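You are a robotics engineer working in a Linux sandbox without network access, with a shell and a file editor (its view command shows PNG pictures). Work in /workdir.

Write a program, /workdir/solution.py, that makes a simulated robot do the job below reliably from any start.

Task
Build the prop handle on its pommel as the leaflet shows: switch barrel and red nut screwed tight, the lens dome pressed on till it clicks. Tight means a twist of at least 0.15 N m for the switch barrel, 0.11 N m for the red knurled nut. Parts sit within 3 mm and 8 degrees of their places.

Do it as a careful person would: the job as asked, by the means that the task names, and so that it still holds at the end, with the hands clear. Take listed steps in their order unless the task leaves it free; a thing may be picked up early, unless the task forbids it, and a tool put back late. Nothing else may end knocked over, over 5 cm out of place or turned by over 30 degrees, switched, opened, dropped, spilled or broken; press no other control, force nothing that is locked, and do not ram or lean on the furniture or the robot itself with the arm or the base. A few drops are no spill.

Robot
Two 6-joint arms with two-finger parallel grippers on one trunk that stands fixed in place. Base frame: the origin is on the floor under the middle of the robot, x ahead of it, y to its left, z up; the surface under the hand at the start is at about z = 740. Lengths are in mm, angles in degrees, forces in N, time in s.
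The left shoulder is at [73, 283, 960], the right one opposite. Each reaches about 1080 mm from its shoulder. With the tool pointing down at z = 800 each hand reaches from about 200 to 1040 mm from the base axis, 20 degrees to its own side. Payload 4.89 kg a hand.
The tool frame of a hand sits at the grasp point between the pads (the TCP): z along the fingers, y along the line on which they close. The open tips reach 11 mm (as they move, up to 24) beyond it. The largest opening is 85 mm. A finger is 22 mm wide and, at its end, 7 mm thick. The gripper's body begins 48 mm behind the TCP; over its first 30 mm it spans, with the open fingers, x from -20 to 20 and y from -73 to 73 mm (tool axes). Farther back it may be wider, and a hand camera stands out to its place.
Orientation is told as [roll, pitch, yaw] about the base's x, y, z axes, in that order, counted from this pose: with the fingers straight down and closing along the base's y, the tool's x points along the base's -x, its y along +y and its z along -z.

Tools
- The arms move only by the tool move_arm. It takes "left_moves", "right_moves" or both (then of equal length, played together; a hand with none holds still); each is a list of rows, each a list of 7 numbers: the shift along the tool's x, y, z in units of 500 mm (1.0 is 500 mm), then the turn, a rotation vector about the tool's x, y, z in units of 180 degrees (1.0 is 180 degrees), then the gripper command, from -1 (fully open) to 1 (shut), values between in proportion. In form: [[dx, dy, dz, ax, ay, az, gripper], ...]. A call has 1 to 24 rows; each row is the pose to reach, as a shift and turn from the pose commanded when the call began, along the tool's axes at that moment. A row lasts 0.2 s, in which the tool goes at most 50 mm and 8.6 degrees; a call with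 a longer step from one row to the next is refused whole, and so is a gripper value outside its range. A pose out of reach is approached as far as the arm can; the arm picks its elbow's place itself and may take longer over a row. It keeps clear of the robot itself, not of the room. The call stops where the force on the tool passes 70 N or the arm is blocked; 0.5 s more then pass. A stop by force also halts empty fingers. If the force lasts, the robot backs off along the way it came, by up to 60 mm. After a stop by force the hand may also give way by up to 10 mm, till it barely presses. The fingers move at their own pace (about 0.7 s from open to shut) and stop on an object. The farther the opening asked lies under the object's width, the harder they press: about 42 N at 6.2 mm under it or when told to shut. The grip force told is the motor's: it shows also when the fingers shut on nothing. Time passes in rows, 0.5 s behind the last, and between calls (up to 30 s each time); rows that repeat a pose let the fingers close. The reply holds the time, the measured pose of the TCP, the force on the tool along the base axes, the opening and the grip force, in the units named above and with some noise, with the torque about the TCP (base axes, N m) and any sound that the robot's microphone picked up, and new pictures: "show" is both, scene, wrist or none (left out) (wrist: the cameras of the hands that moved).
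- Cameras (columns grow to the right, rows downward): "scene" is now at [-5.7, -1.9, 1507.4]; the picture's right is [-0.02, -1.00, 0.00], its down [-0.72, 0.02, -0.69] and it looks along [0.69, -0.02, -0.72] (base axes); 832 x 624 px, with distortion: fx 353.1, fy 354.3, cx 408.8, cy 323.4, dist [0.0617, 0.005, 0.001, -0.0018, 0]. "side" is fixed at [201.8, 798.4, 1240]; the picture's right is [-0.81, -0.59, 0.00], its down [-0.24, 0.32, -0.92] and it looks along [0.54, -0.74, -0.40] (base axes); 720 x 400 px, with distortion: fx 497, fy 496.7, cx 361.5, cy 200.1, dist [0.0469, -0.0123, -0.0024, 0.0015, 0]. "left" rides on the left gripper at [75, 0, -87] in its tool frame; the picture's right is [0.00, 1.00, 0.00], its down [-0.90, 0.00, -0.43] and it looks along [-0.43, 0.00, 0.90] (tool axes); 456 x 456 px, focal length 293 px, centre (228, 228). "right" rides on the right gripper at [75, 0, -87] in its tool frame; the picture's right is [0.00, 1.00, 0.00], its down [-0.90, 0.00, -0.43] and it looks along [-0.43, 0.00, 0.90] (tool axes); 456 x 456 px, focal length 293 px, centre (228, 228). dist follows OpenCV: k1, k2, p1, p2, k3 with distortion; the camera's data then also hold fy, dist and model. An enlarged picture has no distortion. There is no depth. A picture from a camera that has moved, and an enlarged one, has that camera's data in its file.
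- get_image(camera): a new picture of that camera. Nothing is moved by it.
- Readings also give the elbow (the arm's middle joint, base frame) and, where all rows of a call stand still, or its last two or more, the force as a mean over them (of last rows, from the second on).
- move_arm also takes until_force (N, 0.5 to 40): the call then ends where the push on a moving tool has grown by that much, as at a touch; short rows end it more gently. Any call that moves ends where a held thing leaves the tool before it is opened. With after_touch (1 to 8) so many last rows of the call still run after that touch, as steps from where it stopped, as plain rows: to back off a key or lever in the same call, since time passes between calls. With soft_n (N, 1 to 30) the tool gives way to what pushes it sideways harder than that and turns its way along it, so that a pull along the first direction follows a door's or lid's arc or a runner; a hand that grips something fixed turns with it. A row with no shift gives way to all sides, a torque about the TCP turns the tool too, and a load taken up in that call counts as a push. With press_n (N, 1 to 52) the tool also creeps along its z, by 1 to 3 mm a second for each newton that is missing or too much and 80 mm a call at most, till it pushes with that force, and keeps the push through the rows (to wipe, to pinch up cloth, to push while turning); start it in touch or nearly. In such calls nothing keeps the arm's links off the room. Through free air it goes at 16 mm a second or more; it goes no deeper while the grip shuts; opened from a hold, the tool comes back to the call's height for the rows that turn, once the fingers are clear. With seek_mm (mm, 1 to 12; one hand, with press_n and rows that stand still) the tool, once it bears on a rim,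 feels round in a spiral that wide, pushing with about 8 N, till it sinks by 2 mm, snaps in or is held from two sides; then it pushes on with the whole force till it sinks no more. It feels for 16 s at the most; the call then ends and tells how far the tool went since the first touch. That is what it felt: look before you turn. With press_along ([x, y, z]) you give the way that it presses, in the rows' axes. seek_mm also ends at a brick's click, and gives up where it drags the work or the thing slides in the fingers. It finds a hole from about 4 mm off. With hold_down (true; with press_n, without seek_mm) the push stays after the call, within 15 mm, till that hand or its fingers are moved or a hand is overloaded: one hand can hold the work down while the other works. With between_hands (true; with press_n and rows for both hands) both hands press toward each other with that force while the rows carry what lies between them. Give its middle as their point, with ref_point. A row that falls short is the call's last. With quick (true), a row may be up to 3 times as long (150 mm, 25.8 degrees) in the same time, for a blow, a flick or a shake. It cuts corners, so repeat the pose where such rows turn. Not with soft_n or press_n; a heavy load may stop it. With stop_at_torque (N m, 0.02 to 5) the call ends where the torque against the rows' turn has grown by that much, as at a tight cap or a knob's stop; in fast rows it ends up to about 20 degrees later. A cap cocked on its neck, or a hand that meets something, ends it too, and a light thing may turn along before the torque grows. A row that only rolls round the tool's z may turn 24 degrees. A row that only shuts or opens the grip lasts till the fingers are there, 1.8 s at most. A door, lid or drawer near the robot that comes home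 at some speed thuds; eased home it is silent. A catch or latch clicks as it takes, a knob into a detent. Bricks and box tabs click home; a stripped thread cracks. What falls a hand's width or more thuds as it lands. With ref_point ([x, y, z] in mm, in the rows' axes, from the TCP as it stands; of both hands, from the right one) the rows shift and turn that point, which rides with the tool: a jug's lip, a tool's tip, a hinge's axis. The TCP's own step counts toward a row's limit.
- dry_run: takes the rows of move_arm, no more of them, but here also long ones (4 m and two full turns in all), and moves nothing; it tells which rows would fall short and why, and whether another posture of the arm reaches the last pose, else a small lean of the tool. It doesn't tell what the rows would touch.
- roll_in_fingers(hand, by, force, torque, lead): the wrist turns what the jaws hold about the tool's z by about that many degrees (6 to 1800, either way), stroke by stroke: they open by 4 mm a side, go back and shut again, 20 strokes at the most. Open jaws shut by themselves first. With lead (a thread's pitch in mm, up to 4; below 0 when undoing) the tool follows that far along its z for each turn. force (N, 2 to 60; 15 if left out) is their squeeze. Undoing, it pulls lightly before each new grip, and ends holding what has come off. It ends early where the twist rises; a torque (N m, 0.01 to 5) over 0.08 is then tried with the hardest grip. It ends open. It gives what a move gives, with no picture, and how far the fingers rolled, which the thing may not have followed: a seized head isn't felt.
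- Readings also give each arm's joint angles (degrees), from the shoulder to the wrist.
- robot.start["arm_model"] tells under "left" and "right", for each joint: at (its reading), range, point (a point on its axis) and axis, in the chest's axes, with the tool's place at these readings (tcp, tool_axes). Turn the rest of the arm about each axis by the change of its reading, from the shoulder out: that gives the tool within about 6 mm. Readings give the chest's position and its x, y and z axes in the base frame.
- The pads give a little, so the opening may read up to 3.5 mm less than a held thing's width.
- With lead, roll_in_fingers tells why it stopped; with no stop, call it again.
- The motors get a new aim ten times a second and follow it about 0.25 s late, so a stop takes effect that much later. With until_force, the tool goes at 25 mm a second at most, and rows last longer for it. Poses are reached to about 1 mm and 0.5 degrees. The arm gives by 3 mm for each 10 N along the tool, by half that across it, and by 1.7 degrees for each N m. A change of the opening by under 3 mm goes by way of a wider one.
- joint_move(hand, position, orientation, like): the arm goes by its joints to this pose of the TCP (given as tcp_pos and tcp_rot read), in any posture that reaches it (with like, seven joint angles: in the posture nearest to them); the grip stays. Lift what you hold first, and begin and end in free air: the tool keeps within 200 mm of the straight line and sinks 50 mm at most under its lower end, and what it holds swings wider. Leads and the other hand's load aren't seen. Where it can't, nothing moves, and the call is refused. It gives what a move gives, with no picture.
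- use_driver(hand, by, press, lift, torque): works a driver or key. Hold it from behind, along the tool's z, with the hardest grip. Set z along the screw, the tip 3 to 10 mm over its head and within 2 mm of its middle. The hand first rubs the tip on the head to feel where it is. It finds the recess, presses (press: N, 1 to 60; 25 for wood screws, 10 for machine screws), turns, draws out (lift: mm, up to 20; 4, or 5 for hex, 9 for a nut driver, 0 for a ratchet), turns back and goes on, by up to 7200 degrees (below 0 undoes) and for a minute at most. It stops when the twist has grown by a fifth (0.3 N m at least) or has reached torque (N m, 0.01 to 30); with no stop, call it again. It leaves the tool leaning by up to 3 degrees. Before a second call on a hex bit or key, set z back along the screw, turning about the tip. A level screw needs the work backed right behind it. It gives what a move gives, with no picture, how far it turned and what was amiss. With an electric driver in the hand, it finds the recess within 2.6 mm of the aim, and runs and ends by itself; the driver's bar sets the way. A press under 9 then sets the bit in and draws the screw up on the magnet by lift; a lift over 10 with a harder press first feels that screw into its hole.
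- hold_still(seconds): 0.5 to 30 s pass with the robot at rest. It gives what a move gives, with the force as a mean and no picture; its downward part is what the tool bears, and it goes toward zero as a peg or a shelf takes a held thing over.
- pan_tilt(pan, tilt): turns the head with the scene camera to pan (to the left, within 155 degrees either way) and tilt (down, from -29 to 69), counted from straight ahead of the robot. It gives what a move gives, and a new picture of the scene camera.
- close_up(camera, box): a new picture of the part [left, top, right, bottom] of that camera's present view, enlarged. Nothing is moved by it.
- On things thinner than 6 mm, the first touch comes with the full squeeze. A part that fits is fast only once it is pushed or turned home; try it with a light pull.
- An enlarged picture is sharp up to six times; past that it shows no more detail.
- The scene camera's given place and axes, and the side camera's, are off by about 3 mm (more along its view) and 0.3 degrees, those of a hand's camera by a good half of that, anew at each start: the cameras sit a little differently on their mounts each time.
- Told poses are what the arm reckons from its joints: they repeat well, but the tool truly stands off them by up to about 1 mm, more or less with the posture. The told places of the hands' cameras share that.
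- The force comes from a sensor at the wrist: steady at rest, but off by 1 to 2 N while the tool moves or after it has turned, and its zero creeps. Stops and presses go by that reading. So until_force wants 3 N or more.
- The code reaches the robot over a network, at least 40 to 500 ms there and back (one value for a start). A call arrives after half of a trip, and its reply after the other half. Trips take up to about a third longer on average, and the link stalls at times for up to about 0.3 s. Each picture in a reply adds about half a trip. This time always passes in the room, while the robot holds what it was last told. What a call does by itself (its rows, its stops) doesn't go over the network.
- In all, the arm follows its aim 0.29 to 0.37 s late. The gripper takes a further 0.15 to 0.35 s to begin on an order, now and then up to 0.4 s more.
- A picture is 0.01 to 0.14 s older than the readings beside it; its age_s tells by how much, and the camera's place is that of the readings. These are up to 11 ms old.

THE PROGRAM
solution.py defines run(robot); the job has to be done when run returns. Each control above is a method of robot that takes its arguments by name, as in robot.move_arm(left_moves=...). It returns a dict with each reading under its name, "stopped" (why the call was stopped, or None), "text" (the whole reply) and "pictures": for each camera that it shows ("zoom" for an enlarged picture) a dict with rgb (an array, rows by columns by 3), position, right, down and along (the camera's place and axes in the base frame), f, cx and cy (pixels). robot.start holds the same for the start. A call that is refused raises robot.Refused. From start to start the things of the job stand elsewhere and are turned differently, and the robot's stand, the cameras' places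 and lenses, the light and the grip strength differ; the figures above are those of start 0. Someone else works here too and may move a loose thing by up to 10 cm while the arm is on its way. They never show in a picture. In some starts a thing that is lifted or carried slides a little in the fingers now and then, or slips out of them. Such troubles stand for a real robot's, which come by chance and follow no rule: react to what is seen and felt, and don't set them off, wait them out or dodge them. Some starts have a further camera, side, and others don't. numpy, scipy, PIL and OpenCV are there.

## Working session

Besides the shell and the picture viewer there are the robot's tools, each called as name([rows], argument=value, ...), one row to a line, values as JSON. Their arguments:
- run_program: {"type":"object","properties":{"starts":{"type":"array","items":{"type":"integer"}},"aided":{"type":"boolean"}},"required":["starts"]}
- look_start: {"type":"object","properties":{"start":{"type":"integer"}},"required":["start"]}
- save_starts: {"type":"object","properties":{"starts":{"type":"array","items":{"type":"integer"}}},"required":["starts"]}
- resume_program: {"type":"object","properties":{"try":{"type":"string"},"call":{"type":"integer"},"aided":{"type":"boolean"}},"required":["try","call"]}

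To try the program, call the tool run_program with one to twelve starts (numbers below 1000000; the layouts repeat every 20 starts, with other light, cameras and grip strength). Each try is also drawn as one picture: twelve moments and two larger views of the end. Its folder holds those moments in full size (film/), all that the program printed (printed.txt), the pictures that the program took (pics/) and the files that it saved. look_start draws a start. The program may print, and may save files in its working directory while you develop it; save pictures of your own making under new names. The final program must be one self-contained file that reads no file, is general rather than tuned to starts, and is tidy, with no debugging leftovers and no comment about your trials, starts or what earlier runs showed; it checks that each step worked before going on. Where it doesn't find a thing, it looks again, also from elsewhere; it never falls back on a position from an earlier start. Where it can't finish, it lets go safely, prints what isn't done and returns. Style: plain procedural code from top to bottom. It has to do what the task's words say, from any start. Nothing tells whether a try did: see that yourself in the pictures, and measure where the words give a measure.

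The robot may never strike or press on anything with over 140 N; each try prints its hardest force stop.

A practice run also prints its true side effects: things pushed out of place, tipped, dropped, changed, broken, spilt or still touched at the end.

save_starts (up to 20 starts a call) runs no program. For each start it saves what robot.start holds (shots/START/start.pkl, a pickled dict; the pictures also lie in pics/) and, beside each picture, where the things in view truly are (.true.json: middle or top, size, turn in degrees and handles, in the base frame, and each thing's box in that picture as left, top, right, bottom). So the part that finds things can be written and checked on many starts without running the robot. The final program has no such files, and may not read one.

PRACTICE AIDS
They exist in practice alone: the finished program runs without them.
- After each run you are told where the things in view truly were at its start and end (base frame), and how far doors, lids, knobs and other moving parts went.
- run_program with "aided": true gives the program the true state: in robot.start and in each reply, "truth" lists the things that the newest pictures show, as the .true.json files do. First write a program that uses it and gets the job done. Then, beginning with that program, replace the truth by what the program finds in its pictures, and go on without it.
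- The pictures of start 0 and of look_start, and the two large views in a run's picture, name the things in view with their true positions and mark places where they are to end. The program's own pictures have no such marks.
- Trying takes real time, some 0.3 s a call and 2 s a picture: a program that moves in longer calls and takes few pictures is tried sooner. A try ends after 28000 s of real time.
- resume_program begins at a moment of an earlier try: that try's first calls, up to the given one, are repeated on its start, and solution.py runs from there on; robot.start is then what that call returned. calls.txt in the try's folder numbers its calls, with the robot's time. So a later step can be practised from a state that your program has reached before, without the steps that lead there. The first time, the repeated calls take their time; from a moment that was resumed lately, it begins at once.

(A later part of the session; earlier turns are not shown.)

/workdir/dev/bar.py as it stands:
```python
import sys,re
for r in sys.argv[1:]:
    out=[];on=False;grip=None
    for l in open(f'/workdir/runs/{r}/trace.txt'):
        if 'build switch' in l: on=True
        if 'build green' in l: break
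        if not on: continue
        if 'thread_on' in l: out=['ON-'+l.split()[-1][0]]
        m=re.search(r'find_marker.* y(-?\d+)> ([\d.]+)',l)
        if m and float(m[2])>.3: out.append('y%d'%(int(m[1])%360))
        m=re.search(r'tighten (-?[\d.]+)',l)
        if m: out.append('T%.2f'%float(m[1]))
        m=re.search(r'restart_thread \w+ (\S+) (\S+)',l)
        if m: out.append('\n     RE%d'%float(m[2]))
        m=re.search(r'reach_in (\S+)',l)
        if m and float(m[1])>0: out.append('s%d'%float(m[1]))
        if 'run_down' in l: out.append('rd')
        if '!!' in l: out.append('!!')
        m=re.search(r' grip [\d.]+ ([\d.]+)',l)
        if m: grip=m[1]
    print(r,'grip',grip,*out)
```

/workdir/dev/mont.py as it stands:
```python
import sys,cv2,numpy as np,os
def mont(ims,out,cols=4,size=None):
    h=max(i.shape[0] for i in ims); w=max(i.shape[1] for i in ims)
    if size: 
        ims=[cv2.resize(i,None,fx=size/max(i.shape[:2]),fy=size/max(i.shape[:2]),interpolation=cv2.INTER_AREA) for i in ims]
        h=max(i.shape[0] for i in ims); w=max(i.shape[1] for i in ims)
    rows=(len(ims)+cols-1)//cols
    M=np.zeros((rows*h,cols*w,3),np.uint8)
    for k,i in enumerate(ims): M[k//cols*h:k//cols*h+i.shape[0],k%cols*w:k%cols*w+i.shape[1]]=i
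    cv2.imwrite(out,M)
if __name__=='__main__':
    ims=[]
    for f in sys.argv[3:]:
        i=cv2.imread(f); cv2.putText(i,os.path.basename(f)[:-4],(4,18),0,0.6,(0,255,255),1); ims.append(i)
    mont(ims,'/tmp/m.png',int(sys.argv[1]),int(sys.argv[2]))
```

run_program(starts=[80,81,82,85,90,92,97,99,104,108,109,115])

```text
start 80: the program ran to its end; ended at 997 s after 583 calls; force stops 0; side effects: none; picture: runs/028_start80/film.png
truly, at the start (base frame, mm): belt collar middle [596.0, 353.0, 752.0], turned 157.0 degrees; leather grip ring middle [753.0, 337.0, 760.0], turned -173.0 degrees; brass spacer middle [737.0, 406.0, 744.0], turned -115.0 degrees; leather grip ring middle [650.0, 279.0, 760.0], turned -19.0 degrees; brass spacer middle [581.0, -76.0, 744.0], turned 135.0 degrees; leather grip ring middle [858.0, 320.0, 760.0], turned -61.0 degrees; brass spacer middle [742.0, 158.0, 755.0], turned -19.0 degrees; leather grip ring middle [574.0, 110.0, 749.0], turned 132.0 degrees; blue guard middle [1041.0, -242.0, 744.0], turned 141.0 degrees; green light ring middle [892.0, -94.0, 754.0], turned -80.0 degrees; finned neck middle [707.0, -21.0, 758.0], turned 75.0 degrees; white ring middle [706.0, -124.0, 755.0], turned -89.0 degrees; flared emitter middle [823.0, -274.0, 760.0], turned -107.0 degrees; switch barrel middle [642.0, -217.0, 806.0], turned 34.0 degrees; red knurled nut middle [639.0, -332.0, 757.0], turned 45.0 degrees; green lens dome middle [849.0, -155.0, 759.0], turned -7.0 degrees
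truly, at the end (base frame, mm): belt collar middle [788.0, -8.0, 780.0], turned -92.0 degrees; leather grip ring middle [789.0, -2.0, 820.0], turned 158.0 degrees; brass spacer middle [789.0, -3.0, 859.0], turned -161.0 degrees; leather grip ring middle [789.0, -3.0, 872.0], turned -49.0 degrees; brass spacer middle [789.0, -2.0, 833.0], turned 140.0 degrees; leather grip ring middle [789.0, -3.0, 794.0], turned -83.0 degrees; brass spacer middle [789.0, -2.0, 807.0], turned -39.0 degrees; leather grip ring middle [789.0, -2.0, 846.0], turned 131.0 degrees; blue guard middle [788.0, -2.0, 885.0], turned 156.0 degrees; green light ring middle [788.0, -3.0, 933.0], turned -64.0 degrees; finned neck middle [789.0, -2.0, 944.0], turned 77.0 degrees; white ring middle [788.0, -2.0, 955.0], turned -79.0 degrees; flared emitter middle [788.0, -1.0, 968.0], turned -90.0 degrees; switch barrel middle [786.0, -2.0, 944.0], turned -90.0 degrees; red knurled nut middle [788.0, -2.0, 983.0], turned 50.0 degrees; green lens dome middle [788.0, -2.0, 1000.0], turned 5.0 degrees
At the leather grip ring: the leather grip ring is not where it was seen.
At the blue guard: the right arm was stopped: stopped in row 5 (right hand): the held thing left the tool; the commanded pose is now the measured one.
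The switch barrel took a twist of 0.28 N m.
The red knurled nut took a twist of 0.25 N m.
The prop handle is built.

start 81: the program ran to its end; ended at 1015 s after 549 calls; force stops 0; side effects: none; picture: runs/028_start81/film.png
truly, at the start (base frame, mm): belt collar middle [522.0, 217.0, 756.0], turned 33.0 degrees; leather grip ring middle [639.0, 184.0, 760.0], turned 58.0 degrees; brass spacer middle [786.0, 356.0, 744.0], turned -176.0 degrees; leather grip ring middle [595.0, 341.0, 749.0], turned -171.0 degrees; brass spacer middle [780.0, -3.0, 755.0], turned 42.0 degrees; leather grip ring middle [800.0, 133.0, 755.0], turned -45.0 degrees; brass spacer middle [575.0, 73.0, 755.0], turned -26.0 degrees; leather grip ring middle [718.0, 287.0, 760.0], turned 74.0 degrees; blue guard middle [529.0, -128.0, 755.0], turned -158.0 degrees; green light ring middle [714.0, -444.0, 744.0], turned -156.0 degrees; finned neck middle [766.0, -146.0, 758.0], turned -15.0 degrees; white ring middle [594.0, -153.0, 755.0], turned -85.0 degrees; flared emitter middle [691.0, -292.0, 760.0], turned 137.0 degrees; switch barrel middle [591.0, -15.0, 806.0], turned -69.0 degrees; red knurled nut middle [543.0, -402.0, 757.0], turned 126.0 degrees; green lens dome middle [654.0, 7.0, 759.0], turned 141.0 degrees
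truly, at the end (base frame, mm): belt collar middle [688.0, -59.0, 780.0], turned -89.0 degrees; leather grip ring middle [689.0, -52.0, 846.0], turned 30.0 degrees; brass spacer middle [688.0, -52.0, 859.0], turned 148.0 degrees; leather grip ring middle [688.0, -52.0, 794.0], turned 146.0 degrees; brass spacer middle [689.0, -52.0, 833.0], turned 32.0 degrees; leather grip ring middle [689.0, -52.0, 872.0], turned -72.0 degrees; brass spacer middle [689.0, -53.0, 807.0], turned -32.0 degrees; leather grip ring middle [689.0, -52.0, 820.0], turned 37.0 degrees; blue guard middle [687.0, -53.0, 885.0], turned -164.0 degrees; green light ring middle [689.0, -52.0, 933.0], turned -113.0 degrees; finned neck middle [688.0, -52.0, 945.0], turned -3.0 degrees; white ring middle [688.0, -53.0, 955.0], turned -75.0 degrees; flared emitter middle [688.0, -52.0, 968.0], turned 148.0 degrees; switch barrel middle [686.0, -52.0, 944.0], turned -88.0 degrees; red knurled nut middle [688.0, -52.0, 983.0], turned 145.0 degrees; green lens dome middle [688.0, -52.0, 1000.0], turned 142.0 degrees
The switch barrel took a twist of 0.43 N m.
At the flared emitter: the flared emitter is not where it was seen.
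The red knurled nut took a twist of 0.24 N m.
The prop handle is built.

start 82: the program ran to its end; ended at 1083 s after 562 calls; force stops 0; side effects: none; picture: runs/028_start82/film.png
truly, at the start (base frame, mm): belt collar middle [571.0, 354.0, 745.0], turned 16.0 degrees; leather grip ring middle [776.0, -130.0, 760.0], turned 103.0 degrees; brass spacer middle [634.0, 220.0, 755.0], turned 144.0 degrees; leather grip ring middle [552.0, 97.0, 760.0], turned -39.0 degrees; brass spacer middle [469.0, -89.0, 744.0], turned -90.0 degrees; leather grip ring middle [754.0, 169.0, 760.0], turned 106.0 degrees; brass spacer middle [763.0, 16.0, 755.0], turned 11.0 degrees; leather grip ring middle [647.0, 109.0, 760.0], turned 69.0 degrees; blue guard middle [591.0, -92.0, 755.0], turned -140.0 degrees; green light ring middle [481.0, -299.0, 744.0], turned -72.0 degrees; finned neck middle [579.0, -431.0, 747.0], turned -62.0 degrees; white ring middle [690.0, -115.0, 755.0], turned -65.0 degrees; flared emitter middle [654.0, -365.0, 760.0], turned -165.0 degrees; switch barrel middle [761.0, -210.0, 806.0], turned -79.0 degrees; red knurled nut middle [657.0, -194.0, 757.0], turned -142.0 degrees; green lens dome middle [724.0, -424.0, 753.0], turned -69.0 degrees
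truly, at the end (base frame, mm): belt collar middle [688.0, -58.0, 780.0], turned -89.0 degrees; leather grip ring middle [689.0, -52.0, 794.0], turned 105.0 degrees; brass spacer middle [688.0, -52.0, 833.0], turned 123.0 degrees; leather grip ring middle [688.0, -52.0, 872.0], turned -48.0 degrees; brass spacer middle [688.0, -52.0, 859.0], turned -82.0 degrees; leather grip ring middle [689.0, -52.0, 820.0], turned 91.0 degrees; brass spacer middle [688.0, -52.0, 807.0], turned 7.0 degrees; leather grip ring middle [688.0, -52.0, 846.0], turned 53.0 degrees; blue guard middle [688.0, -52.0, 885.0], turned -140.0 degrees; green light ring middle [689.0, -52.0, 933.0], turned -56.0 degrees; finned neck middle [688.0, -52.0, 945.0], turned -15.0 degrees; white ring middle [688.0, -52.0, 955.0], turned -67.0 degrees; flared emitter middle [687.0, -52.0, 968.0], turned -137.0 degrees; switch barrel middle [686.0, -52.0, 944.0], turned -86.0 degrees; red knurled nut middle [688.0, -52.0, 983.0], turned -150.0 degrees; green lens dome middle [688.0, -52.0, 1000.0], turned -89.0 degrees
At the brass spacer: the right hand missed the brass spacer.
The switch barrel took a twist of 0.38 N m.
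The red knurled nut took a twist of 0.28 N m.
The prop handle is built.

start 85: the program ran to its end; ended at 1259 s after 645 calls; force stops 0; side effects: none; picture: runs/028_start85/film.png
truly, at the start (base frame, mm): belt collar middle [618.0, 178.0, 756.0], turned 2.0 degrees; leather grip ring middle [689.0, 115.0, 760.0], turned 14.0 degrees; brass spacer middle [726.0, 173.0, 755.0], turned 79.0 degrees; leather grip ring middle [426.0, 87.0, 749.0], turned 72.0 degrees; brass spacer middle [488.0, -101.0, 755.0], turned -96.0 degrees; leather grip ring middle [488.0, 159.0, 760.0], turned -169.0 degrees; brass spacer middle [558.0, 356.0, 744.0], turned -71.0 degrees; leather grip ring middle [576.0, 81.0, 760.0], turned 132.0 degrees; blue guard middle [561.0, -143.0, 755.0], turned -86.0 degrees; green light ring middle [753.0, -137.0, 750.0], turned 3.0 degrees; finned neck middle [490.0, -24.0, 758.0], turned 69.0 degrees; white ring middle [485.0, -399.0, 755.0], turned -97.0 degrees; flared emitter middle [579.0, -424.0, 754.0], turned -132.0 degrees; switch barrel middle [641.0, -447.0, 795.0], turned 2.0 degrees; red knurled nut middle [421.0, -80.0, 746.0], turned -143.0 degrees; green lens dome middle [728.0, -331.0, 759.0], turned 49.0 degrees
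truly, at the end (base frame, mm): belt collar middle [638.0, -58.0, 780.0], turned -89.0 degrees; leather grip ring middle [639.0, -52.0, 794.0], turned -5.0 degrees; brass spacer middle [639.0, -52.0, 859.0], turned 51.0 degrees; leather grip ring middle [638.0, -53.0, 846.0], turned 66.0 degrees; brass spacer middle [638.0, -52.0, 833.0], turned -102.0 degrees; leather grip ring middle [638.0, -53.0, 872.0], turned 169.0 degrees; brass spacer middle [639.0, -52.0, 807.0], turned -121.0 degrees; leather grip ring middle [638.0, -52.0, 820.0], turned 116.0 degrees; blue guard middle [638.0, -52.0, 885.0], turned -90.0 degrees; green light ring middle [639.0, -52.0, 933.0], turned 5.0 degrees; finned neck middle [637.0, -53.0, 945.0], turned 61.0 degrees; white ring middle [637.0, -52.0, 955.0], turned -65.0 degrees; flared emitter middle [638.0, -52.0, 968.0], turned -67.0 degrees; switch barrel middle [636.0, -52.0, 944.0], turned -86.0 degrees; red knurled nut middle [638.0, -52.0, 983.0], turned -172.0 degrees; green lens dome middle [638.0, -52.0, 1000.0], turned 74.0 degrees
The switch barrel took a twist of 0.39 N m.
The red knurled nut took a twist of 0.20 N m.
The prop handle is built.

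start 90: the program ran to its end; ended at 1153 s after 610 calls; force stops 0; side effects: none; picture: runs/028_start90/film.png
truly, at the start (base frame, mm): belt collar middle [764.0, 415.0, 745.0], turned -22.0 degrees; leather grip ring middle [686.0, -59.0, 760.0], turned -29.0 degrees; brass spacer middle [578.0, 19.0, 755.0], turned -165.0 degrees; leather grip ring middle [844.0, 187.0, 758.0], turned -88.0 degrees; brass spacer middle [685.0, 100.0, 755.0], turned 60.0 degrees; leather grip ring middle [617.0, 261.0, 760.0], turned 34.0 degrees; brass spacer middle [515.0, 162.0, 744.0], turned 175.0 degrees; leather grip ring middle [724.0, 295.0, 760.0], turned 141.0 degrees; blue guard middle [815.0, 21.0, 755.0], turned -92.0 degrees; green light ring middle [573.0, -246.0, 755.0], turned -156.0 degrees; finned neck middle [630.0, -125.0, 758.0], turned 65.0 degrees; white ring middle [554.0, -172.0, 753.0], turned -54.0 degrees; flared emitter middle [581.0, -371.0, 755.0], turned -108.0 degrees; switch barrel middle [600.0, -48.0, 806.0], turned 135.0 degrees; red knurled nut middle [678.0, -208.0, 757.0], turned 13.0 degrees; green lens dome middle [748.0, -228.0, 759.0], turned 177.0 degrees
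truly, at the end (base frame, mm): belt collar middle [739.0, -8.0, 780.0], turned -91.0 degrees; leather grip ring middle [739.0, -2.0, 872.0], turned -32.0 degrees; brass spacer middle [737.0, -2.0, 859.0], turned -166.0 degrees; leather grip ring middle [738.0, -1.0, 846.0], turned -123.0 degrees; brass spacer middle [739.0, -2.0, 833.0], turned 50.0 degrees; leather grip ring middle [739.0, -2.0, 794.0], turned 1.0 degrees; brass spacer middle [739.0, -2.0, 807.0], turned 162.0 degrees; leather grip ring middle [739.0, -2.0, 820.0], turned 109.0 degrees; blue guard middle [739.0, -2.0, 885.0], turned -96.0 degrees; green light ring middle [738.0, -3.0, 933.0], turned -140.0 degrees; finned neck middle [739.0, -2.0, 944.0], turned 69.0 degrees; white ring middle [738.0, -2.0, 955.0], turned -40.0 degrees; flared emitter middle [738.0, -2.0, 968.0], turned -29.0 degrees; switch barrel middle [736.0, -2.0, 944.0], turned -95.0 degrees; red knurled nut middle [738.0, -2.0, 983.0], turned 16.0 degrees; green lens dome middle [738.0, -2.0, 1000.0], turned -168.0 degrees
The switch barrel took a twist of 0.36 N m.
At the flared emitter: the flared emitter is not where it was seen.
The red knurled nut took a twist of 0.26 N m.
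The prop handle is built.

start 92: the program ran to its end; ended at 927 s after 537 calls; force stops 0; side effects: none; picture: runs/028_start92/film.png
truly, at the start (base frame, mm): belt collar middle [543.0, 227.0, 751.0], turned -162.0 degrees; leather grip ring middle [676.0, 404.0, 760.0], turned 167.0 degrees; brass spacer middle [730.0, 414.0, 752.0], turned 98.0 degrees; leather grip ring middle [708.0, -22.0, 760.0], turned 79.0 degrees; brass spacer middle [865.0, 217.0, 744.0], turned -8.0 degrees; leather grip ring middle [784.0, 203.0, 760.0], turned -8.0 degrees; brass spacer middle [831.0, 100.0, 755.0], turned 28.0 degrees; leather grip ring middle [668.0, -75.0, 760.0], turned 80.0 degrees; blue guard middle [852.0, -81.0, 751.0], turned 178.0 degrees; green light ring middle [772.0, -346.0, 744.0], turned -6.0 degrees; finned neck middle [642.0, -304.0, 758.0], turned -94.0 degrees; white ring middle [687.0, -153.0, 755.0], turned -167.0 degrees; flared emitter middle [769.0, -62.0, 760.0], turned 177.0 degrees; switch barrel middle [559.0, -263.0, 806.0], turned -179.0 degrees; red knurled nut middle [861.0, -245.0, 746.0], turned -6.0 degrees; green lens dome middle [566.0, -111.0, 759.0], turned -50.0 degrees
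truly, at the end (base frame, mm): belt collar middle [738.0, 42.0, 780.0], turned -90.0 degrees; leather grip ring middle [739.0, 48.0, 872.0], turned 128.0 degrees; brass spacer middle [739.0, 48.0, 859.0], turned 18.0 degrees; leather grip ring middle [739.0, 48.0, 820.0], turned 80.0 degrees; brass spacer middle [739.0, 47.0, 833.0], turned -31.0 degrees; leather grip ring middle [738.0, 48.0, 794.0], turned -24.0 degrees; brass spacer middle [739.0, 48.0, 807.0], turned 23.0 degrees; leather grip ring middle [738.0, 49.0, 846.0], turned 94.0 degrees; blue guard middle [737.0, 48.0, 885.0], turned -164.0 degrees; green light ring middle [739.0, 48.0, 933.0], turned 20.0 degrees; finned neck middle [737.0, 48.0, 944.0], turned -68.0 degrees; white ring middle [737.0, 48.0, 955.0], turned -147.0 degrees; flared emitter middle [737.0, 48.0, 968.0], turned -175.0 degrees; switch barrel middle [736.0, 48.0, 944.0], turned -95.0 degrees; red knurled nut middle [738.0, 48.0, 983.0], turned -2.0 degrees; green lens dome middle [738.0, 48.0, 1000.0], turned -37.0 degrees
At the leather grip ring: the left arm was stopped: stopped in row 8 (left hand): the held thing left the tool; the commanded pose is now the measured one.
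The switch barrel took a twist of 0.34 N m.
The red knurled nut took a twist of 0.33 N m.
The prop handle is built.

start 97: the program ran to its end; ended at 1427 s after 783 calls; force stops 0; side effects: none; picture: runs/028_start97/film.png
truly, at the start (base frame, mm): belt collar middle [651.0, 259.0, 756.0], turned -17.0 degrees; leather grip ring middle [772.0, 330.0, 760.0], turned -104.0 degrees; brass spacer middle [816.0, 258.0, 755.0], turned 92.0 degrees; leather grip ring middle [702.0, 191.0, 760.0], turned 72.0 degrees; brass spacer middle [688.0, 395.0, 755.0], turned 118.0 degrees; leather grip ring middle [850.0, 318.0, 755.0], turned 102.0 degrees; brass spacer middle [555.0, 319.0, 754.0], turned -85.0 degrees; leather grip ring middle [614.0, 418.0, 756.0], turned 9.0 degrees; blue guard middle [651.0, -326.0, 751.0], turned -9.0 degrees; green light ring middle [552.0, 5.0, 753.0], turned 17.0 degrees; finned neck middle [717.0, 128.0, 758.0], turned 78.0 degrees; white ring middle [726.0, -44.0, 755.0], turned 72.0 degrees; flared emitter middle [824.0, 29.0, 760.0], turned 43.0 degrees; switch barrel middle [523.0, -111.0, 795.0], turned -14.0 degrees; red knurled nut middle [912.0, -239.0, 746.0], turned -133.0 degrees; green lens dome middle [562.0, -192.0, 759.0], turned -81.0 degrees
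truly, at the end (base frame, mm): belt collar middle [739.0, 42.0, 780.0], turned -92.0 degrees; leather grip ring middle [739.0, 48.0, 794.0], turned -141.0 degrees; brass spacer middle [738.0, 47.0, 807.0], turned 75.0 degrees; leather grip ring middle [739.0, 48.0, 819.0], turned 56.0 degrees; brass spacer middle [739.0, 47.0, 832.0], turned 83.0 degrees; leather grip ring middle [739.0, 48.0, 871.0], turned 70.0 degrees; brass spacer middle [738.0, 48.0, 858.0], turned -112.0 degrees; leather grip ring middle [739.0, 48.0, 845.0], turned -68.0 degrees; blue guard middle [738.0, 48.0, 884.0], turned -13.0 degrees; green light ring middle [738.0, 48.0, 933.0], turned 19.0 degrees; finned neck middle [738.0, 48.0, 944.0], turned 70.0 degrees; white ring middle [739.0, 48.0, 955.0], turned 75.0 degrees; flared emitter middle [739.0, 48.0, 968.0], turned 46.0 degrees; switch barrel middle [737.0, 48.0, 944.0], turned -87.0 degrees; red knurled nut middle [738.0, 48.0, 983.0], turned -132.0 degrees; green lens dome middle [738.0, 48.0, 1000.0], turned -61.0 degrees
The switch barrel took a twist of 0.34 N m.
The switch barrel took a twist of 0.40 N m.
The red knurled nut took a twist of 0.25 N m.
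The prop handle is built.

start 99: the program ran to its end; ended at 1070 s after 656 calls; force stops 0; side effects: none; picture: runs/028_start99/film.png
truly, at the start (base frame, mm): belt collar middle [789.0, 244.0, 756.0], turned 55.0 degrees; leather grip ring middle [492.0, 329.0, 754.0], turned 123.0 degrees; brass spacer middle [504.0, -20.0, 753.0], turned 73.0 degrees; leather grip ring middle [578.0, 26.0, 760.0], turned -90.0 degrees; brass spacer middle [780.0, 355.0, 755.0], turned -177.0 degrees; leather grip ring middle [716.0, 440.0, 749.0], turned 119.0 degrees; brass spacer middle [678.0, 134.0, 755.0], turned -117.0 degrees; leather grip ring middle [606.0, 368.0, 760.0], turned -110.0 degrees; blue guard middle [604.0, 115.0, 755.0], turned -142.0 degrees; green light ring middle [640.0, -110.0, 755.0], turned -131.0 degrees; finned neck middle [502.0, -167.0, 756.0], turned -61.0 degrees; white ring middle [610.0, -325.0, 750.0], turned 31.0 degrees; flared emitter middle [740.0, -278.0, 760.0], turned -38.0 degrees; switch barrel middle [436.0, -264.0, 757.0], turned -91.0 degrees; red knurled nut middle [784.0, -29.0, 757.0], turned 93.0 degrees; green lens dome middle [693.0, -11.0, 759.0], turned -39.0 degrees
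truly, at the end (base frame, mm): belt collar middle [689.0, 41.0, 780.0], turned -88.0 degrees; leather grip ring middle [689.0, 48.0, 872.0], turned 108.0 degrees; brass spacer middle [689.0, 48.0, 859.0], turned 87.0 degrees; leather grip ring middle [689.0, 48.0, 820.0], turned -79.0 degrees; brass spacer middle [688.0, 48.0, 833.0], turned 168.0 degrees; leather grip ring middle [689.0, 48.0, 794.0], turned 79.0 degrees; brass spacer middle [688.0, 48.0, 807.0], turned -131.0 degrees; leather grip ring middle [689.0, 47.0, 846.0], turned -135.0 degrees; blue guard middle [689.0, 48.0, 885.0], turned -129.0 degrees; green light ring middle [689.0, 48.0, 933.0], turned -122.0 degrees; finned neck middle [688.0, 48.0, 944.0], turned -40.0 degrees; white ring middle [688.0, 48.0, 955.0], turned 99.0 degrees; flared emitter middle [688.0, 48.0, 968.0], turned -15.0 degrees; switch barrel middle [686.0, 48.0, 944.0], turned -95.0 degrees; red knurled nut middle [688.0, 48.0, 983.0], turned 78.0 degrees; green lens dome middle [688.0, 48.0, 1000.0], turned -50.0 degrees
At the switch barrel: the switch barrel has slipped.
At the switch barrel: the switch barrel has slipped.
The switch barrel took a twist of 0.37 N m.
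The red knurled nut took a twist of 0.25 N m.
The prop handle is built.

start 104: the program ran to its end; ended at 1022 s after 590 calls; force stops 0; side effects: none; picture: runs/028_start104/film.png
truly, at the start (base frame, mm): belt collar middle [508.0, 223.0, 756.0], turned 141.0 degrees; leather grip ring middle [575.0, 217.0, 760.0], turned 35.0 degrees; brass spacer middle [517.0, -199.0, 755.0], turned 79.0 degrees; leather grip ring middle [805.0, 84.0, 749.0], turned -29.0 degrees; brass spacer middle [660.0, -240.0, 755.0], turned 18.0 degrees; leather grip ring middle [498.0, -20.0, 756.0], turned 120.0 degrees; brass spacer middle [492.0, -94.0, 749.0], turned 77.0 degrees; leather grip ring middle [728.0, 255.0, 760.0], turned -17.0 degrees; blue guard middle [628.0, -400.0, 755.0], turned 160.0 degrees; green light ring middle [736.0, -152.0, 755.0], turned -97.0 degrees; finned neck middle [717.0, -276.0, 758.0], turned -158.0 degrees; white ring middle [677.0, -169.0, 755.0], turned 116.0 degrees; flared emitter middle [706.0, -379.0, 760.0], turned -153.0 degrees; switch barrel middle [859.0, -258.0, 772.0], turned 115.0 degrees; red knurled nut middle [753.0, -521.0, 746.0], turned 103.0 degrees; green lens dome middle [593.0, -149.0, 759.0], turned -142.0 degrees
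truly, at the end (base frame, mm): belt collar middle [688.0, -108.0, 780.0], turned -91.0 degrees; leather grip ring middle [688.0, -103.0, 794.0], turned 16.0 degrees; brass spacer middle [688.0, -101.0, 833.0], turned 84.0 degrees; leather grip ring middle [689.0, -103.0, 872.0], turned -43.0 degrees; brass spacer middle [688.0, -103.0, 807.0], turned 28.0 degrees; leather grip ring middle [689.0, -102.0, 846.0], turned 106.0 degrees; brass spacer middle [688.0, -102.0, 859.0], turned 64.0 degrees; leather grip ring middle [688.0, -102.0, 820.0], turned -53.0 degrees; blue guard middle [688.0, -102.0, 885.0], turned -174.0 degrees; green light ring middle [688.0, -102.0, 933.0], turned -99.0 degrees; finned neck middle [688.0, -101.0, 945.0], turned -138.0 degrees; white ring middle [688.0, -101.0, 955.0], turned 115.0 degrees; flared emitter middle [689.0, -102.0, 968.0], turned -132.0 degrees; switch barrel middle [686.0, -102.0, 944.0], turned -87.0 degrees; red knurled nut middle [688.0, -102.0, 983.0], turned 113.0 degrees; green lens dome middle [688.0, -102.0, 1000.0], turned -139.0 degrees
At the leather grip ring: the leather grip ring is not where it was seen.
The switch barrel took a twist of 0.45 N m.
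The red knurled nut took a twist of 0.26 N m.
The prop handle is built.

start 108: the program ran to its end; ended at 984 s after 556 calls; force stops 0; side effects: none; picture: runs/028_start108/film.png
truly, at the start (base frame, mm): belt collar middle [920.0, 298.0, 745.0], turned -148.0 degrees; leather grip ring middle [813.0, 173.0, 760.0], turned -4.0 degrees; brass spacer middle [841.0, -30.0, 754.0], turned 63.0 degrees; leather grip ring middle [539.0, 250.0, 749.0], turned 132.0 degrees; brass spacer middle [669.0, 415.0, 744.0], turned -116.0 degrees; leather grip ring middle [656.0, 309.0, 760.0], turned -166.0 degrees; brass spacer middle [663.0, 95.0, 755.0], turned 134.0 degrees; leather grip ring middle [755.0, -77.0, 760.0], turned -80.0 degrees; blue guard middle [538.0, -138.0, 750.0], turned 39.0 degrees; green light ring middle [610.0, -165.0, 755.0], turned 154.0 degrees; finned neck middle [713.0, -259.0, 758.0], turned 101.0 degrees; white ring middle [670.0, -339.0, 755.0], turned -9.0 degrees; flared emitter middle [786.0, -287.0, 760.0], turned -78.0 degrees; switch barrel middle [899.0, 34.0, 782.0], turned 70.0 degrees; red knurled nut middle [678.0, -17.0, 757.0], turned -104.0 degrees; green lens dome middle [614.0, -269.0, 759.0], turned -155.0 degrees
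truly, at the end (base frame, mm): belt collar middle [739.0, -8.0, 780.0], turned -91.0 degrees; leather grip ring middle [738.0, -2.0, 820.0], turned -23.0 degrees; brass spacer middle [739.0, -2.0, 859.0], turned 61.0 degrees; leather grip ring middle [739.0, -2.0, 872.0], turned 106.0 degrees; brass spacer middle [738.0, -2.0, 833.0], turned -165.0 degrees; leather grip ring middle [739.0, -3.0, 846.0], turned 160.0 degrees; brass spacer middle [739.0, -3.0, 807.0], turned 120.0 degrees; leather grip ring middle [739.0, -2.0, 794.0], turned -79.0 degrees; blue guard middle [738.0, -3.0, 885.0], turned 39.0 degrees; green light ring middle [739.0, -2.0, 933.0], turned 166.0 degrees; finned neck middle [739.0, -3.0, 944.0], turned 126.0 degrees; white ring middle [738.0, -3.0, 955.0], turned 22.0 degrees; flared emitter middle [739.0, -2.0, 968.0], turned -50.0 degrees; switch barrel middle [736.0, -2.0, 944.0], turned -90.0 degrees; red knurled nut middle [738.0, -2.0, 983.0], turned -127.0 degrees; green lens dome middle [738.0, -2.0, 1000.0], turned -133.0 degrees
At the belt collar: the left hand missed the belt collar.
The switch barrel took a twist of 0.31 N m.
The red knurled nut took a twist of 0.28 N m.
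The prop handle is built.

start 109: the program ran to its end; ended at 1519 s after 712 calls; force stops 0; side effects: none; picture: runs/028_start109/film.png
truly, at the start (base frame, mm): belt collar middle [751.0, 236.0, 751.0], turned 95.0 degrees; leather grip ring middle [691.0, -293.0, 760.0], turned -49.0 degrees; brass spacer middle [719.0, 125.0, 755.0], turned 6.0 degrees; leather grip ring middle [687.0, -33.0, 760.0], turned 52.0 degrees; brass spacer middle [521.0, -164.0, 755.0], turned 66.0 degrees; leather grip ring middle [477.0, 287.0, 749.0], turned -150.0 degrees; brass spacer middle [688.0, 187.0, 755.0], turned 62.0 degrees; leather grip ring middle [662.0, 104.0, 760.0], turned -134.0 degrees; blue guard middle [547.0, -377.0, 755.0], turned 68.0 degrees; green light ring middle [655.0, -178.0, 755.0], turned 18.0 degrees; finned neck middle [582.0, -204.0, 758.0], turned -46.0 degrees; white ring middle [759.0, -158.0, 744.0], turned 129.0 degrees; flared emitter middle [575.0, -19.0, 760.0], turned -127.0 degrees; switch barrel middle [706.0, -428.0, 806.0], turned 165.0 degrees; red knurled nut middle [409.0, -219.0, 746.0], turned -44.0 degrees; green lens dome middle [732.0, -219.0, 759.0], turned -58.0 degrees
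truly, at the end (base frame, mm): belt collar middle [639.0, -108.0, 780.0], turned -94.0 degrees; leather grip ring middle [638.0, -102.0, 820.0], turned -33.0 degrees; brass spacer middle [639.0, -102.0, 858.0], turned -23.0 degrees; leather grip ring middle [638.0, -102.0, 845.0], turned 36.0 degrees; brass spacer middle [638.0, -102.0, 807.0], turned 57.0 degrees; leather grip ring middle [639.0, -103.0, 871.0], turned 148.0 degrees; brass spacer middle [639.0, -102.0, 832.0], turned 29.0 degrees; leather grip ring middle [638.0, -102.0, 794.0], turned -158.0 degrees; blue guard middle [639.0, -103.0, 884.0], turned 89.0 degrees; green light ring middle [639.0, -102.0, 933.0], turned 30.0 degrees; finned neck middle [638.0, -103.0, 944.0], turned -34.0 degrees; white ring middle [639.0, -103.0, 955.0], turned 132.0 degrees; flared emitter middle [638.0, -103.0, 968.0], turned -135.0 degrees; switch barrel middle [637.0, -102.0, 944.0], turned -93.0 degrees; red knurled nut middle [638.0, -102.0, 983.0], turned -57.0 degrees; green lens dome middle [638.0, -102.0, 1000.0], turned -49.0 degrees
At the belt collar: the belt collar is not where it was seen.
The switch barrel took a twist of 0.28 N m.
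The switch barrel took a twist of 0.35 N m.
The red knurled nut took a twist of 0.30 N m.
The prop handle is built.

start 115: the program ran to its end; ended at 1456 s after 702 calls; force stops 0; side effects: none; picture: runs/028_start115/film.png
truly, at the start (base frame, mm): belt collar middle [798.0, 281.0, 756.0], turned 172.0 degrees; leather grip ring middle [550.0, -62.0, 757.0], turned 44.0 degrees; brass spacer middle [689.0, 459.0, 744.0], turned -145.0 degrees; leather grip ring middle [789.0, 402.0, 760.0], turned 109.0 degrees; brass spacer middle [726.0, 262.0, 755.0], turned 161.0 degrees; leather grip ring middle [682.0, 31.0, 760.0], turned 12.0 degrees; brass spacer middle [607.0, 192.0, 755.0], turned -152.0 degrees; leather grip ring middle [603.0, 26.0, 760.0], turned 32.0 degrees; blue guard middle [668.0, -357.0, 744.0], turned -158.0 degrees; green light ring middle [830.0, -81.0, 755.0], turned -24.0 degrees; finned neck middle [828.0, -319.0, 755.0], turned 4.0 degrees; white ring middle [894.0, -246.0, 744.0], turned 35.0 degrees; flared emitter middle [651.0, 108.0, 760.0], turned 40.0 degrees; switch barrel middle [831.0, 0.0, 806.0], turned -160.0 degrees; red knurled nut middle [572.0, -304.0, 757.0], turned -16.0 degrees; green lens dome middle [652.0, -290.0, 759.0], turned 8.0 degrees
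truly, at the end (base frame, mm): belt collar middle [738.0, 42.0, 780.0], turned -90.0 degrees; leather grip ring middle [739.0, 48.0, 872.0], turned 48.0 degrees; brass spacer middle [738.0, 47.0, 859.0], turned 170.0 degrees; leather grip ring middle [738.0, 48.0, 794.0], turned 72.0 degrees; brass spacer middle [738.0, 48.0, 807.0], turned 129.0 degrees; leather grip ring middle [739.0, 48.0, 820.0], turned 7.0 degrees; brass spacer middle [738.0, 48.0, 833.0], turned -165.0 degrees; leather grip ring middle [739.0, 47.0, 846.0], turned 31.0 degrees; blue guard middle [738.0, 48.0, 885.0], turned -134.0 degrees; green light ring middle [739.0, 48.0, 933.0], turned -22.0 degrees; finned neck middle [738.0, 47.0, 945.0], turned 67.0 degrees; white ring middle [738.0, 48.0, 955.0], turned 57.0 degrees; flared emitter middle [739.0, 48.0, 968.0], turned 20.0 degrees; switch barrel middle [736.0, 48.0, 944.0], turned -89.0 degrees; red knurled nut middle [738.0, 48.0, 983.0], turned -18.0 degrees; green lens dome middle [738.0, 48.0, 1000.0], turned 31.0 degrees
At the switch barrel: the switch barrel has slipped.
The switch barrel took a twist of 0.37 N m.
The red knurled nut took a twist of 0.20 N m.
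The prop handle is built.
```

View /workdir/runs/028_start115/film.png

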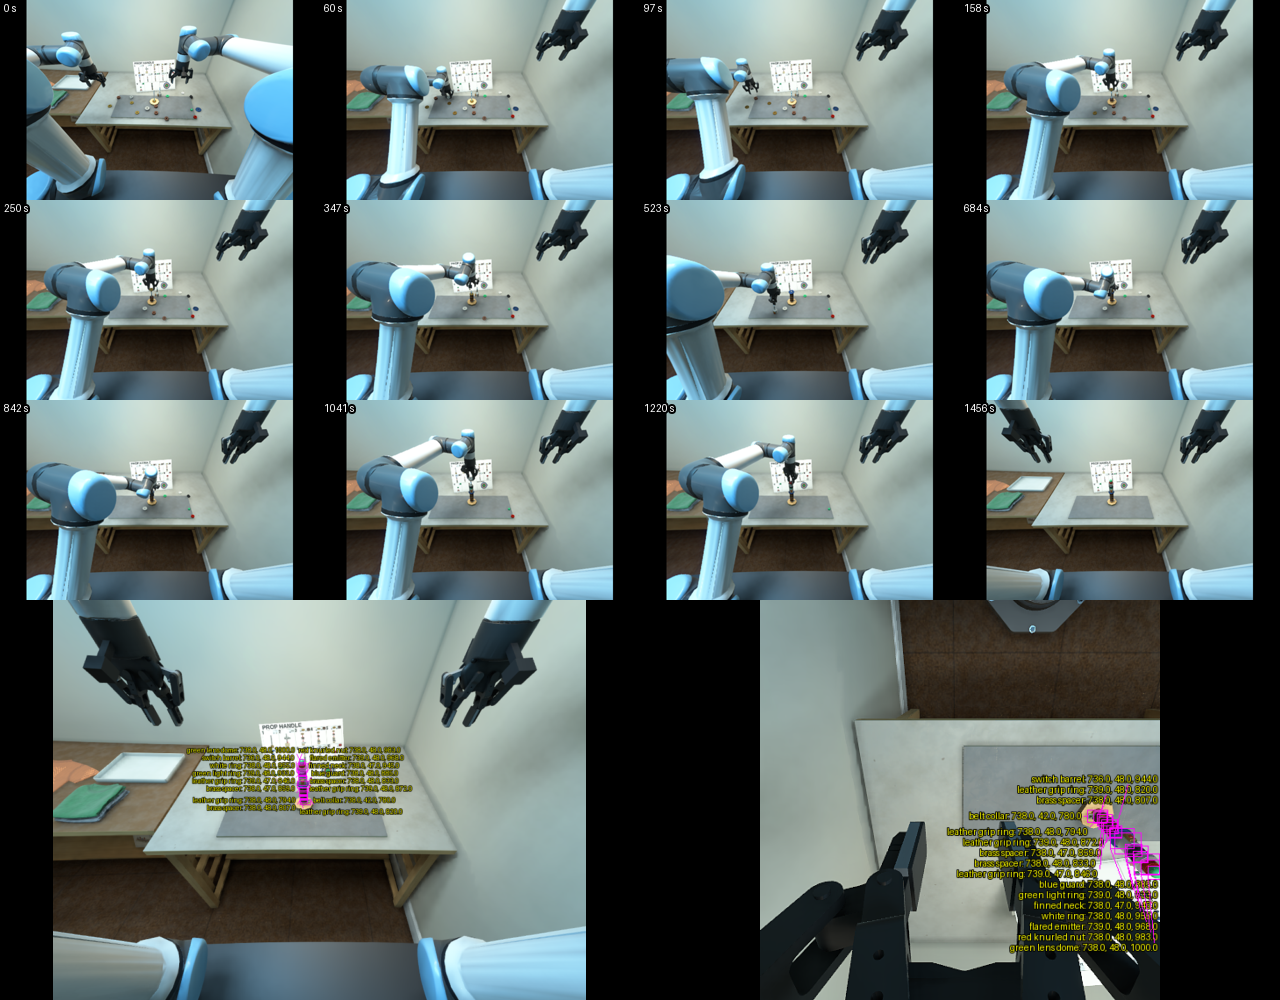

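```bash
cd /workdir; python dev/bar.py $(cd runs; ls -d 028_start*); for r in 99 115; do echo == $r; awk '/build switch/{on=1} /run_down/{exit} on' runs/028_start$r/trace.txt | grep -E "plan|grip|fit.*y|slipped|put_down|look_in|find_marker" | grep -v -E "fit \(#[0-9]+\) \(<[0-9.]+ [-0-9.]+ 7[34]" | cut -c1-170; done; for r in 85 115; do awk '/build red/{on=1} on' runs/028_start$r/trace.txt | grep -E "tighten" | cut -c1-300; done
```

```text
028_start104 grip 28.4 ON-l rd y216 s39 T0.35 y190 s21 T0.45 y184
028_start108 grip 31.7 ON-r rd y200 s23 T0.31 y182
028_start109 grip 44.6 ON-r rd y158 s45 T0.28 y114 
     RE237 y114 y158 y202 y248 rd y240 s45 T0.25 y194 s17 T0.35 y178
028_start115 grip 20.7 ON-l rd y220 s43 T0.31 y190 s21 T0.37 y188 s25 T0.30 y186 s25 T0.35 y184
028_start80 grip 28.4 ON-r rd y208 s31 T0.24 y184 s45 T0.28 y182
028_start81 grip 30.8 ON-r rd y214 s37 T0.31 y190 s21 T0.43 y182
028_start82 grip 37.8 ON-r rd y208 s31 T0.38 y184
028_start85 grip 22.6 ON-r rd y220 s43 T0.37 y190 s21 T0.35 y186 s21 T0.36 y186 s25 T0.39 y184
028_start90 grip 32.4 ON-l rd y118 s45 T0.06 rd y204 s27 T0.24 y184 s45 T0.36 y176
028_start92 grip 43.0 ON-r rd y192 s15 T0.34 y176
028_start97 grip 33.6 ON-r rd y180 s45 T0.20 y136 s45 T0.34 y110 
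     RE241 y110 y154 y198 y242 rd y274 s45 T0.20 y232 s45 T0.34 y198 s27 T0.40 y184
028_start99 grip 28.4 ON-r rd y208 s31 T0.22 y188 s17 T0.26 y184 s45 T0.37 y176
== 99
 225  349.1    plan (right <426.0 -259.4 770.8 t19.7v y-178> False) grip <-39.9 0.0 26.7 t72.0v y87> [ 12.  15. -13.  10.] 0.1s
 229  357.4    find_marker #229 switch barrel -> (<472.0 -262.5 757.4 t89.4v y89> 0.00)
 229  357.4    plan (right <426.7 -258.7 776.0 t20.8v y-178> False) grip <-36.9 0.0 32.4 t72.0v y62> [ 12.  16. -13.  10.] 0.1s
 232  363.9    grip 7.7 29.1 F [0.  0.1 0. ]
 233  365.6   look_in_hand right
 234  365.6    fit (#234) (<471.9 -263.0 802.2 t89.4v y88> 0.26) d [0.39 0.02 0.02]
 234  365.6    fit (#234) (<472.1 -263.0 802.1 t89.3v y87> 0.26) d [ 0.56  0.01 -0.03]
 234  365.6    !! look_in_hand RuntimeError('the switch barrel has slipped')
 235  367.5   put_down right <580.2 -41.3 819.5 t71.8v y149>
 247  386.6    plan (right <564.5 -32.7 837.5 t0.0v y-124> True) grip <0.0 0.0 67.1 t0.0v y-30> [ 25.   0.   0. -31.] 0.0s
 249  395.6    find_marker #249 switch barrel -> (<563.9 -32.4 770.4 t0.0 y-140> 0.57)
 249  395.6    plan (right <563.9 -32.4 837.5 t0.0v y-130> True) grip <0.0 0.0 67.1 t0.0v y10> [ 25.   0.   0. -25.] 0.0s
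 252  402.6    grip 7.7 28.7 F [ 0.3 -0.3  0.6]
 259  410.8     look_in_hand right
 260  410.8      fit (#260) (<690.1 18.7 935.7 t3.8 y163> 0.07) d [-0.28  0.56  0.01]
 260  410.8      fit (#260) (<688.3 18.5 933.9 t10.2 y163> 0.10) d [-2.06  0.3  -1.81]
 260  410.8      !! look_in_hand RuntimeError('the switch barrel has slipped')
 261  414.7   put_down right <562.6 -31.9 842.1 t0.1v y175>
 274  431.1    plan (right <525.0 -28.1 857.2 t0.0v y-115> True) grip <0.0 0.0 86.8 t0.0v y-20> [ 27.   0.   0. -38.] 0.0s
 276  443.8    find_marker #276 switch barrel -> (<523.4 -27.6 770.4 t0.0 y-141> 0.56)
 276  443.8    plan (right <523.4 -27.6 851.5 t0.0v y-111> True) grip <0.0 0.0 81.1 t0.0v y30> [ 28.   0.   0. -42.] 0.0s
 279  450.4    grip 7.7 28.4 F [ 0.  -0.2 -0.1]
 285  457.3     look_in_hand right
 286  457.3      fit (#286) (<700.7 21.1 940.2 t5.9 y164> 0.49) d [ 0.34  0.19 -0.11]
 286  457.3      fit (#286) (<700.7 21.1 940.1 t5.9 y164> 0.49) d [ 0.37  0.2  -0.2 ]
== 115
 216  433.1    plan (right <830.6 -1.3 851.4 t0.0v y-120> True) grip <0.0 0.0 81.1 t0.0v y-30> [ 20.   0.   0. -41.] 0.0s
 219  439.2    find_marker #219 switch barrel -> (<832.4 -1.8 770.3 t0.0 y-29> 0.00)
 219  439.2    plan (left <832.4 -1.8 851.4 t0.0v y59> True) grip <0.0 0.0 81.1 t0.0v y30> [-20.   0.   0. 101.] 0.0s
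 223  451.8    find_marker #223 switch barrel -> (<832.0 -1.4 770.3 t0.0 y109> 0.59)
 223  451.8    plan (left <832.0 -1.4 851.4 t0.0v y79> True) grip <0.0 0.0 81.1 t0.0v y-30> [-20.   0.   0.  81.] 0.0s
 225  455.4    find_marker #225 switch barrel -> (<831.8 -1.6 770.3 t0.0 y111> 0.59)
 225  455.4    plan (left <831.8 -1.6 851.4 t0.0v y81> True) grip <0.0 0.0 81.1 t0.0v y-30> [-20.   0.   0.  79.] 0.0s
 228  464.0    grip 7.6 21.5 F [0.  0.3 0.8]
 235  474.7     look_in_hand left
 236  474.7      fit (#236) (<719.6 21.2 937.0 t6.1 y163> 0.24) d [0.06 0.19 0.02]
 236  474.7      fit (#236) (<719.6 21.2 937.1 t6.1 y163> 0.24) d [0.04 0.22 0.1 ]
 236  474.7      !! look_in_hand RuntimeError('the switch barrel has slipped')
 237  478.7   put_down left <613.0 188.9 855.3 t0.3v y150>
 248  496.6    plan (left <614.4 188.2 820.4 t0.0v y-103> True) grip <0.0 0.0 50.1 t0.0v y-30> [-10.   0.   0. -87.] 0.0s
 251  511.8    find_marker #251 switch barrel -> (<612.9 188.1 770.3 t0.0 y-180> 0.14)
 251  511.8    plan (left <612.9 188.1 837.4 t0.0v y78> True) grip <0.0 0.0 67.1 t0.0v y30> [-10.   0.   0.  92.] 0.0s
 255  523.0    find_marker #255 switch barrel -> (<613.1 188.2 770.3 t0.0 y160> 0.00)
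 255  523.0    plan (left <613.1 188.2 862.7 t0.0v y-161> True) grip <0.0 0.0 92.4 t0.0v y-30> [-10.   0.   0. -28.] 0.0s
 258  531.1    find_marker #258 switch barrel -> (<613.2 188.3 770.3 t0.0 y171> 0.59)
 258  531.1    plan (left <613.2 188.3 820.4 t0.0v y-159> True) grip <0.0 -0.0 50.1 t0.0v y30> [-10.   0.   0. -31.] 0.0s
 260  534.4    find_marker #260 switch barrel -> (<613.4 188.4 770.3 t0.0 y171> 0.60)
 260  534.4    plan (left <613.4 188.4 851.4 t0.0v y-159> True) grip <-0.0 0.0 81.1 t0.0v y30> [-10.   0.   0. -31.] 0.0s
 265  546.7    grip 7.6 20.4 F [0.5 0.5 0.9]
 271  555.0     look_in_hand left
 272  555.0      fit (#272) (<750.7 22.1 939.4 t5.7 y165> 0.56) d [ 0.07 -0.03 -0.34]
 272  555.0      fit (#272) (<750.8 22.1 939.3 t5.6 y165> 0.56) d [ 0.11 -0.02 -0.45]
 605 1180.8   tighten 0.20233517327811376 [0.03, 0.03, 0.02, 0.03, 0.05, 0.04, 0.04, 0.04, 0.0, 0.03, 0.02, 0.03, 0.08, 0.03, 0.11, 0.04, 0.11, 0.03, 0.01, 0.01, 0.02, 0.01, 0.0, 0.01, 0.22, 0.17, 0.15, 0.14, 0.1, 0.07, 0.12, 0.17, 0.15, 0.18, 0.15, 0.14, 0.08, 0.05, 0.14, 0.19, 0.24, 0.17, 0.19, 0.
 626 1304.6   tighten 0.17971982838846562 [0.04, 0.03, 0.04, 0.03, 0.04, 0.02, 0.03, 0.03, 0.06, 0.03, 0.0, 0.04, 0.13, 0.04, 0.17, 0.02, 0.02, 0.02, 0.02, -0.0, -0.0, -0.0, 0.16, 0.15, 0.16, 0.16, 0.14, 0.11, 0.09, 0.17, 0.17, 0.19, 0.03, 0.17, 0.16, 0.12, 0.08, 0.11, 0.18, 0.21, 0.19, 0.18, 0.02, 
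 674 1396.5   tighten 0.19919345063754676 [0.06, 0.01, 0.01, 0.0, 0.01, 0.0, 0.0, -0.01, 0.08, 0.08, 0.16, 0.2, 0.17, 0.09, 0.14, 0.11, 0.09, 0.13, 0.17, 0.27, 0.12, 0.16, 0.14, 0.11, 0.08, 0.14, 0.19, 0.22, 0.02, 0.03, 0.03]
```

```bash
cd /workdir/dev && python mont.py 3 430 ../runs/028_start99/v0234.png ../runs/028_start99/v0260.png ../runs/028_start115/v0236.png; awk '$1>=260 && $1<=270' ../runs/028_start99/trace.txt | cut -c1-200
```

```text
 260  410.8      fit (#260) (<690.1 18.7 935.7 t3.8 y163> 0.07) d [-0.28  0.56  0.01]
 260  410.8      fit (#260) (<688.3 18.5 933.9 t10.2 y163> 0.10) d [-2.06  0.3  -1.81]
 260  410.8      !! look_in_hand RuntimeError('the switch barrel has slipped')
 260  410.8  clear_hands
 261  414.7   put_down right <562.6 -31.9 842.1 t0.1v y175>
 266  422.2    feel 27.31 <563.0 -31.5 873.4 t0.3v y175> err [ 0.37  0.39 27.3 ] F [ 0.  -0.4 -1. ]
 270  430.0  survey
```

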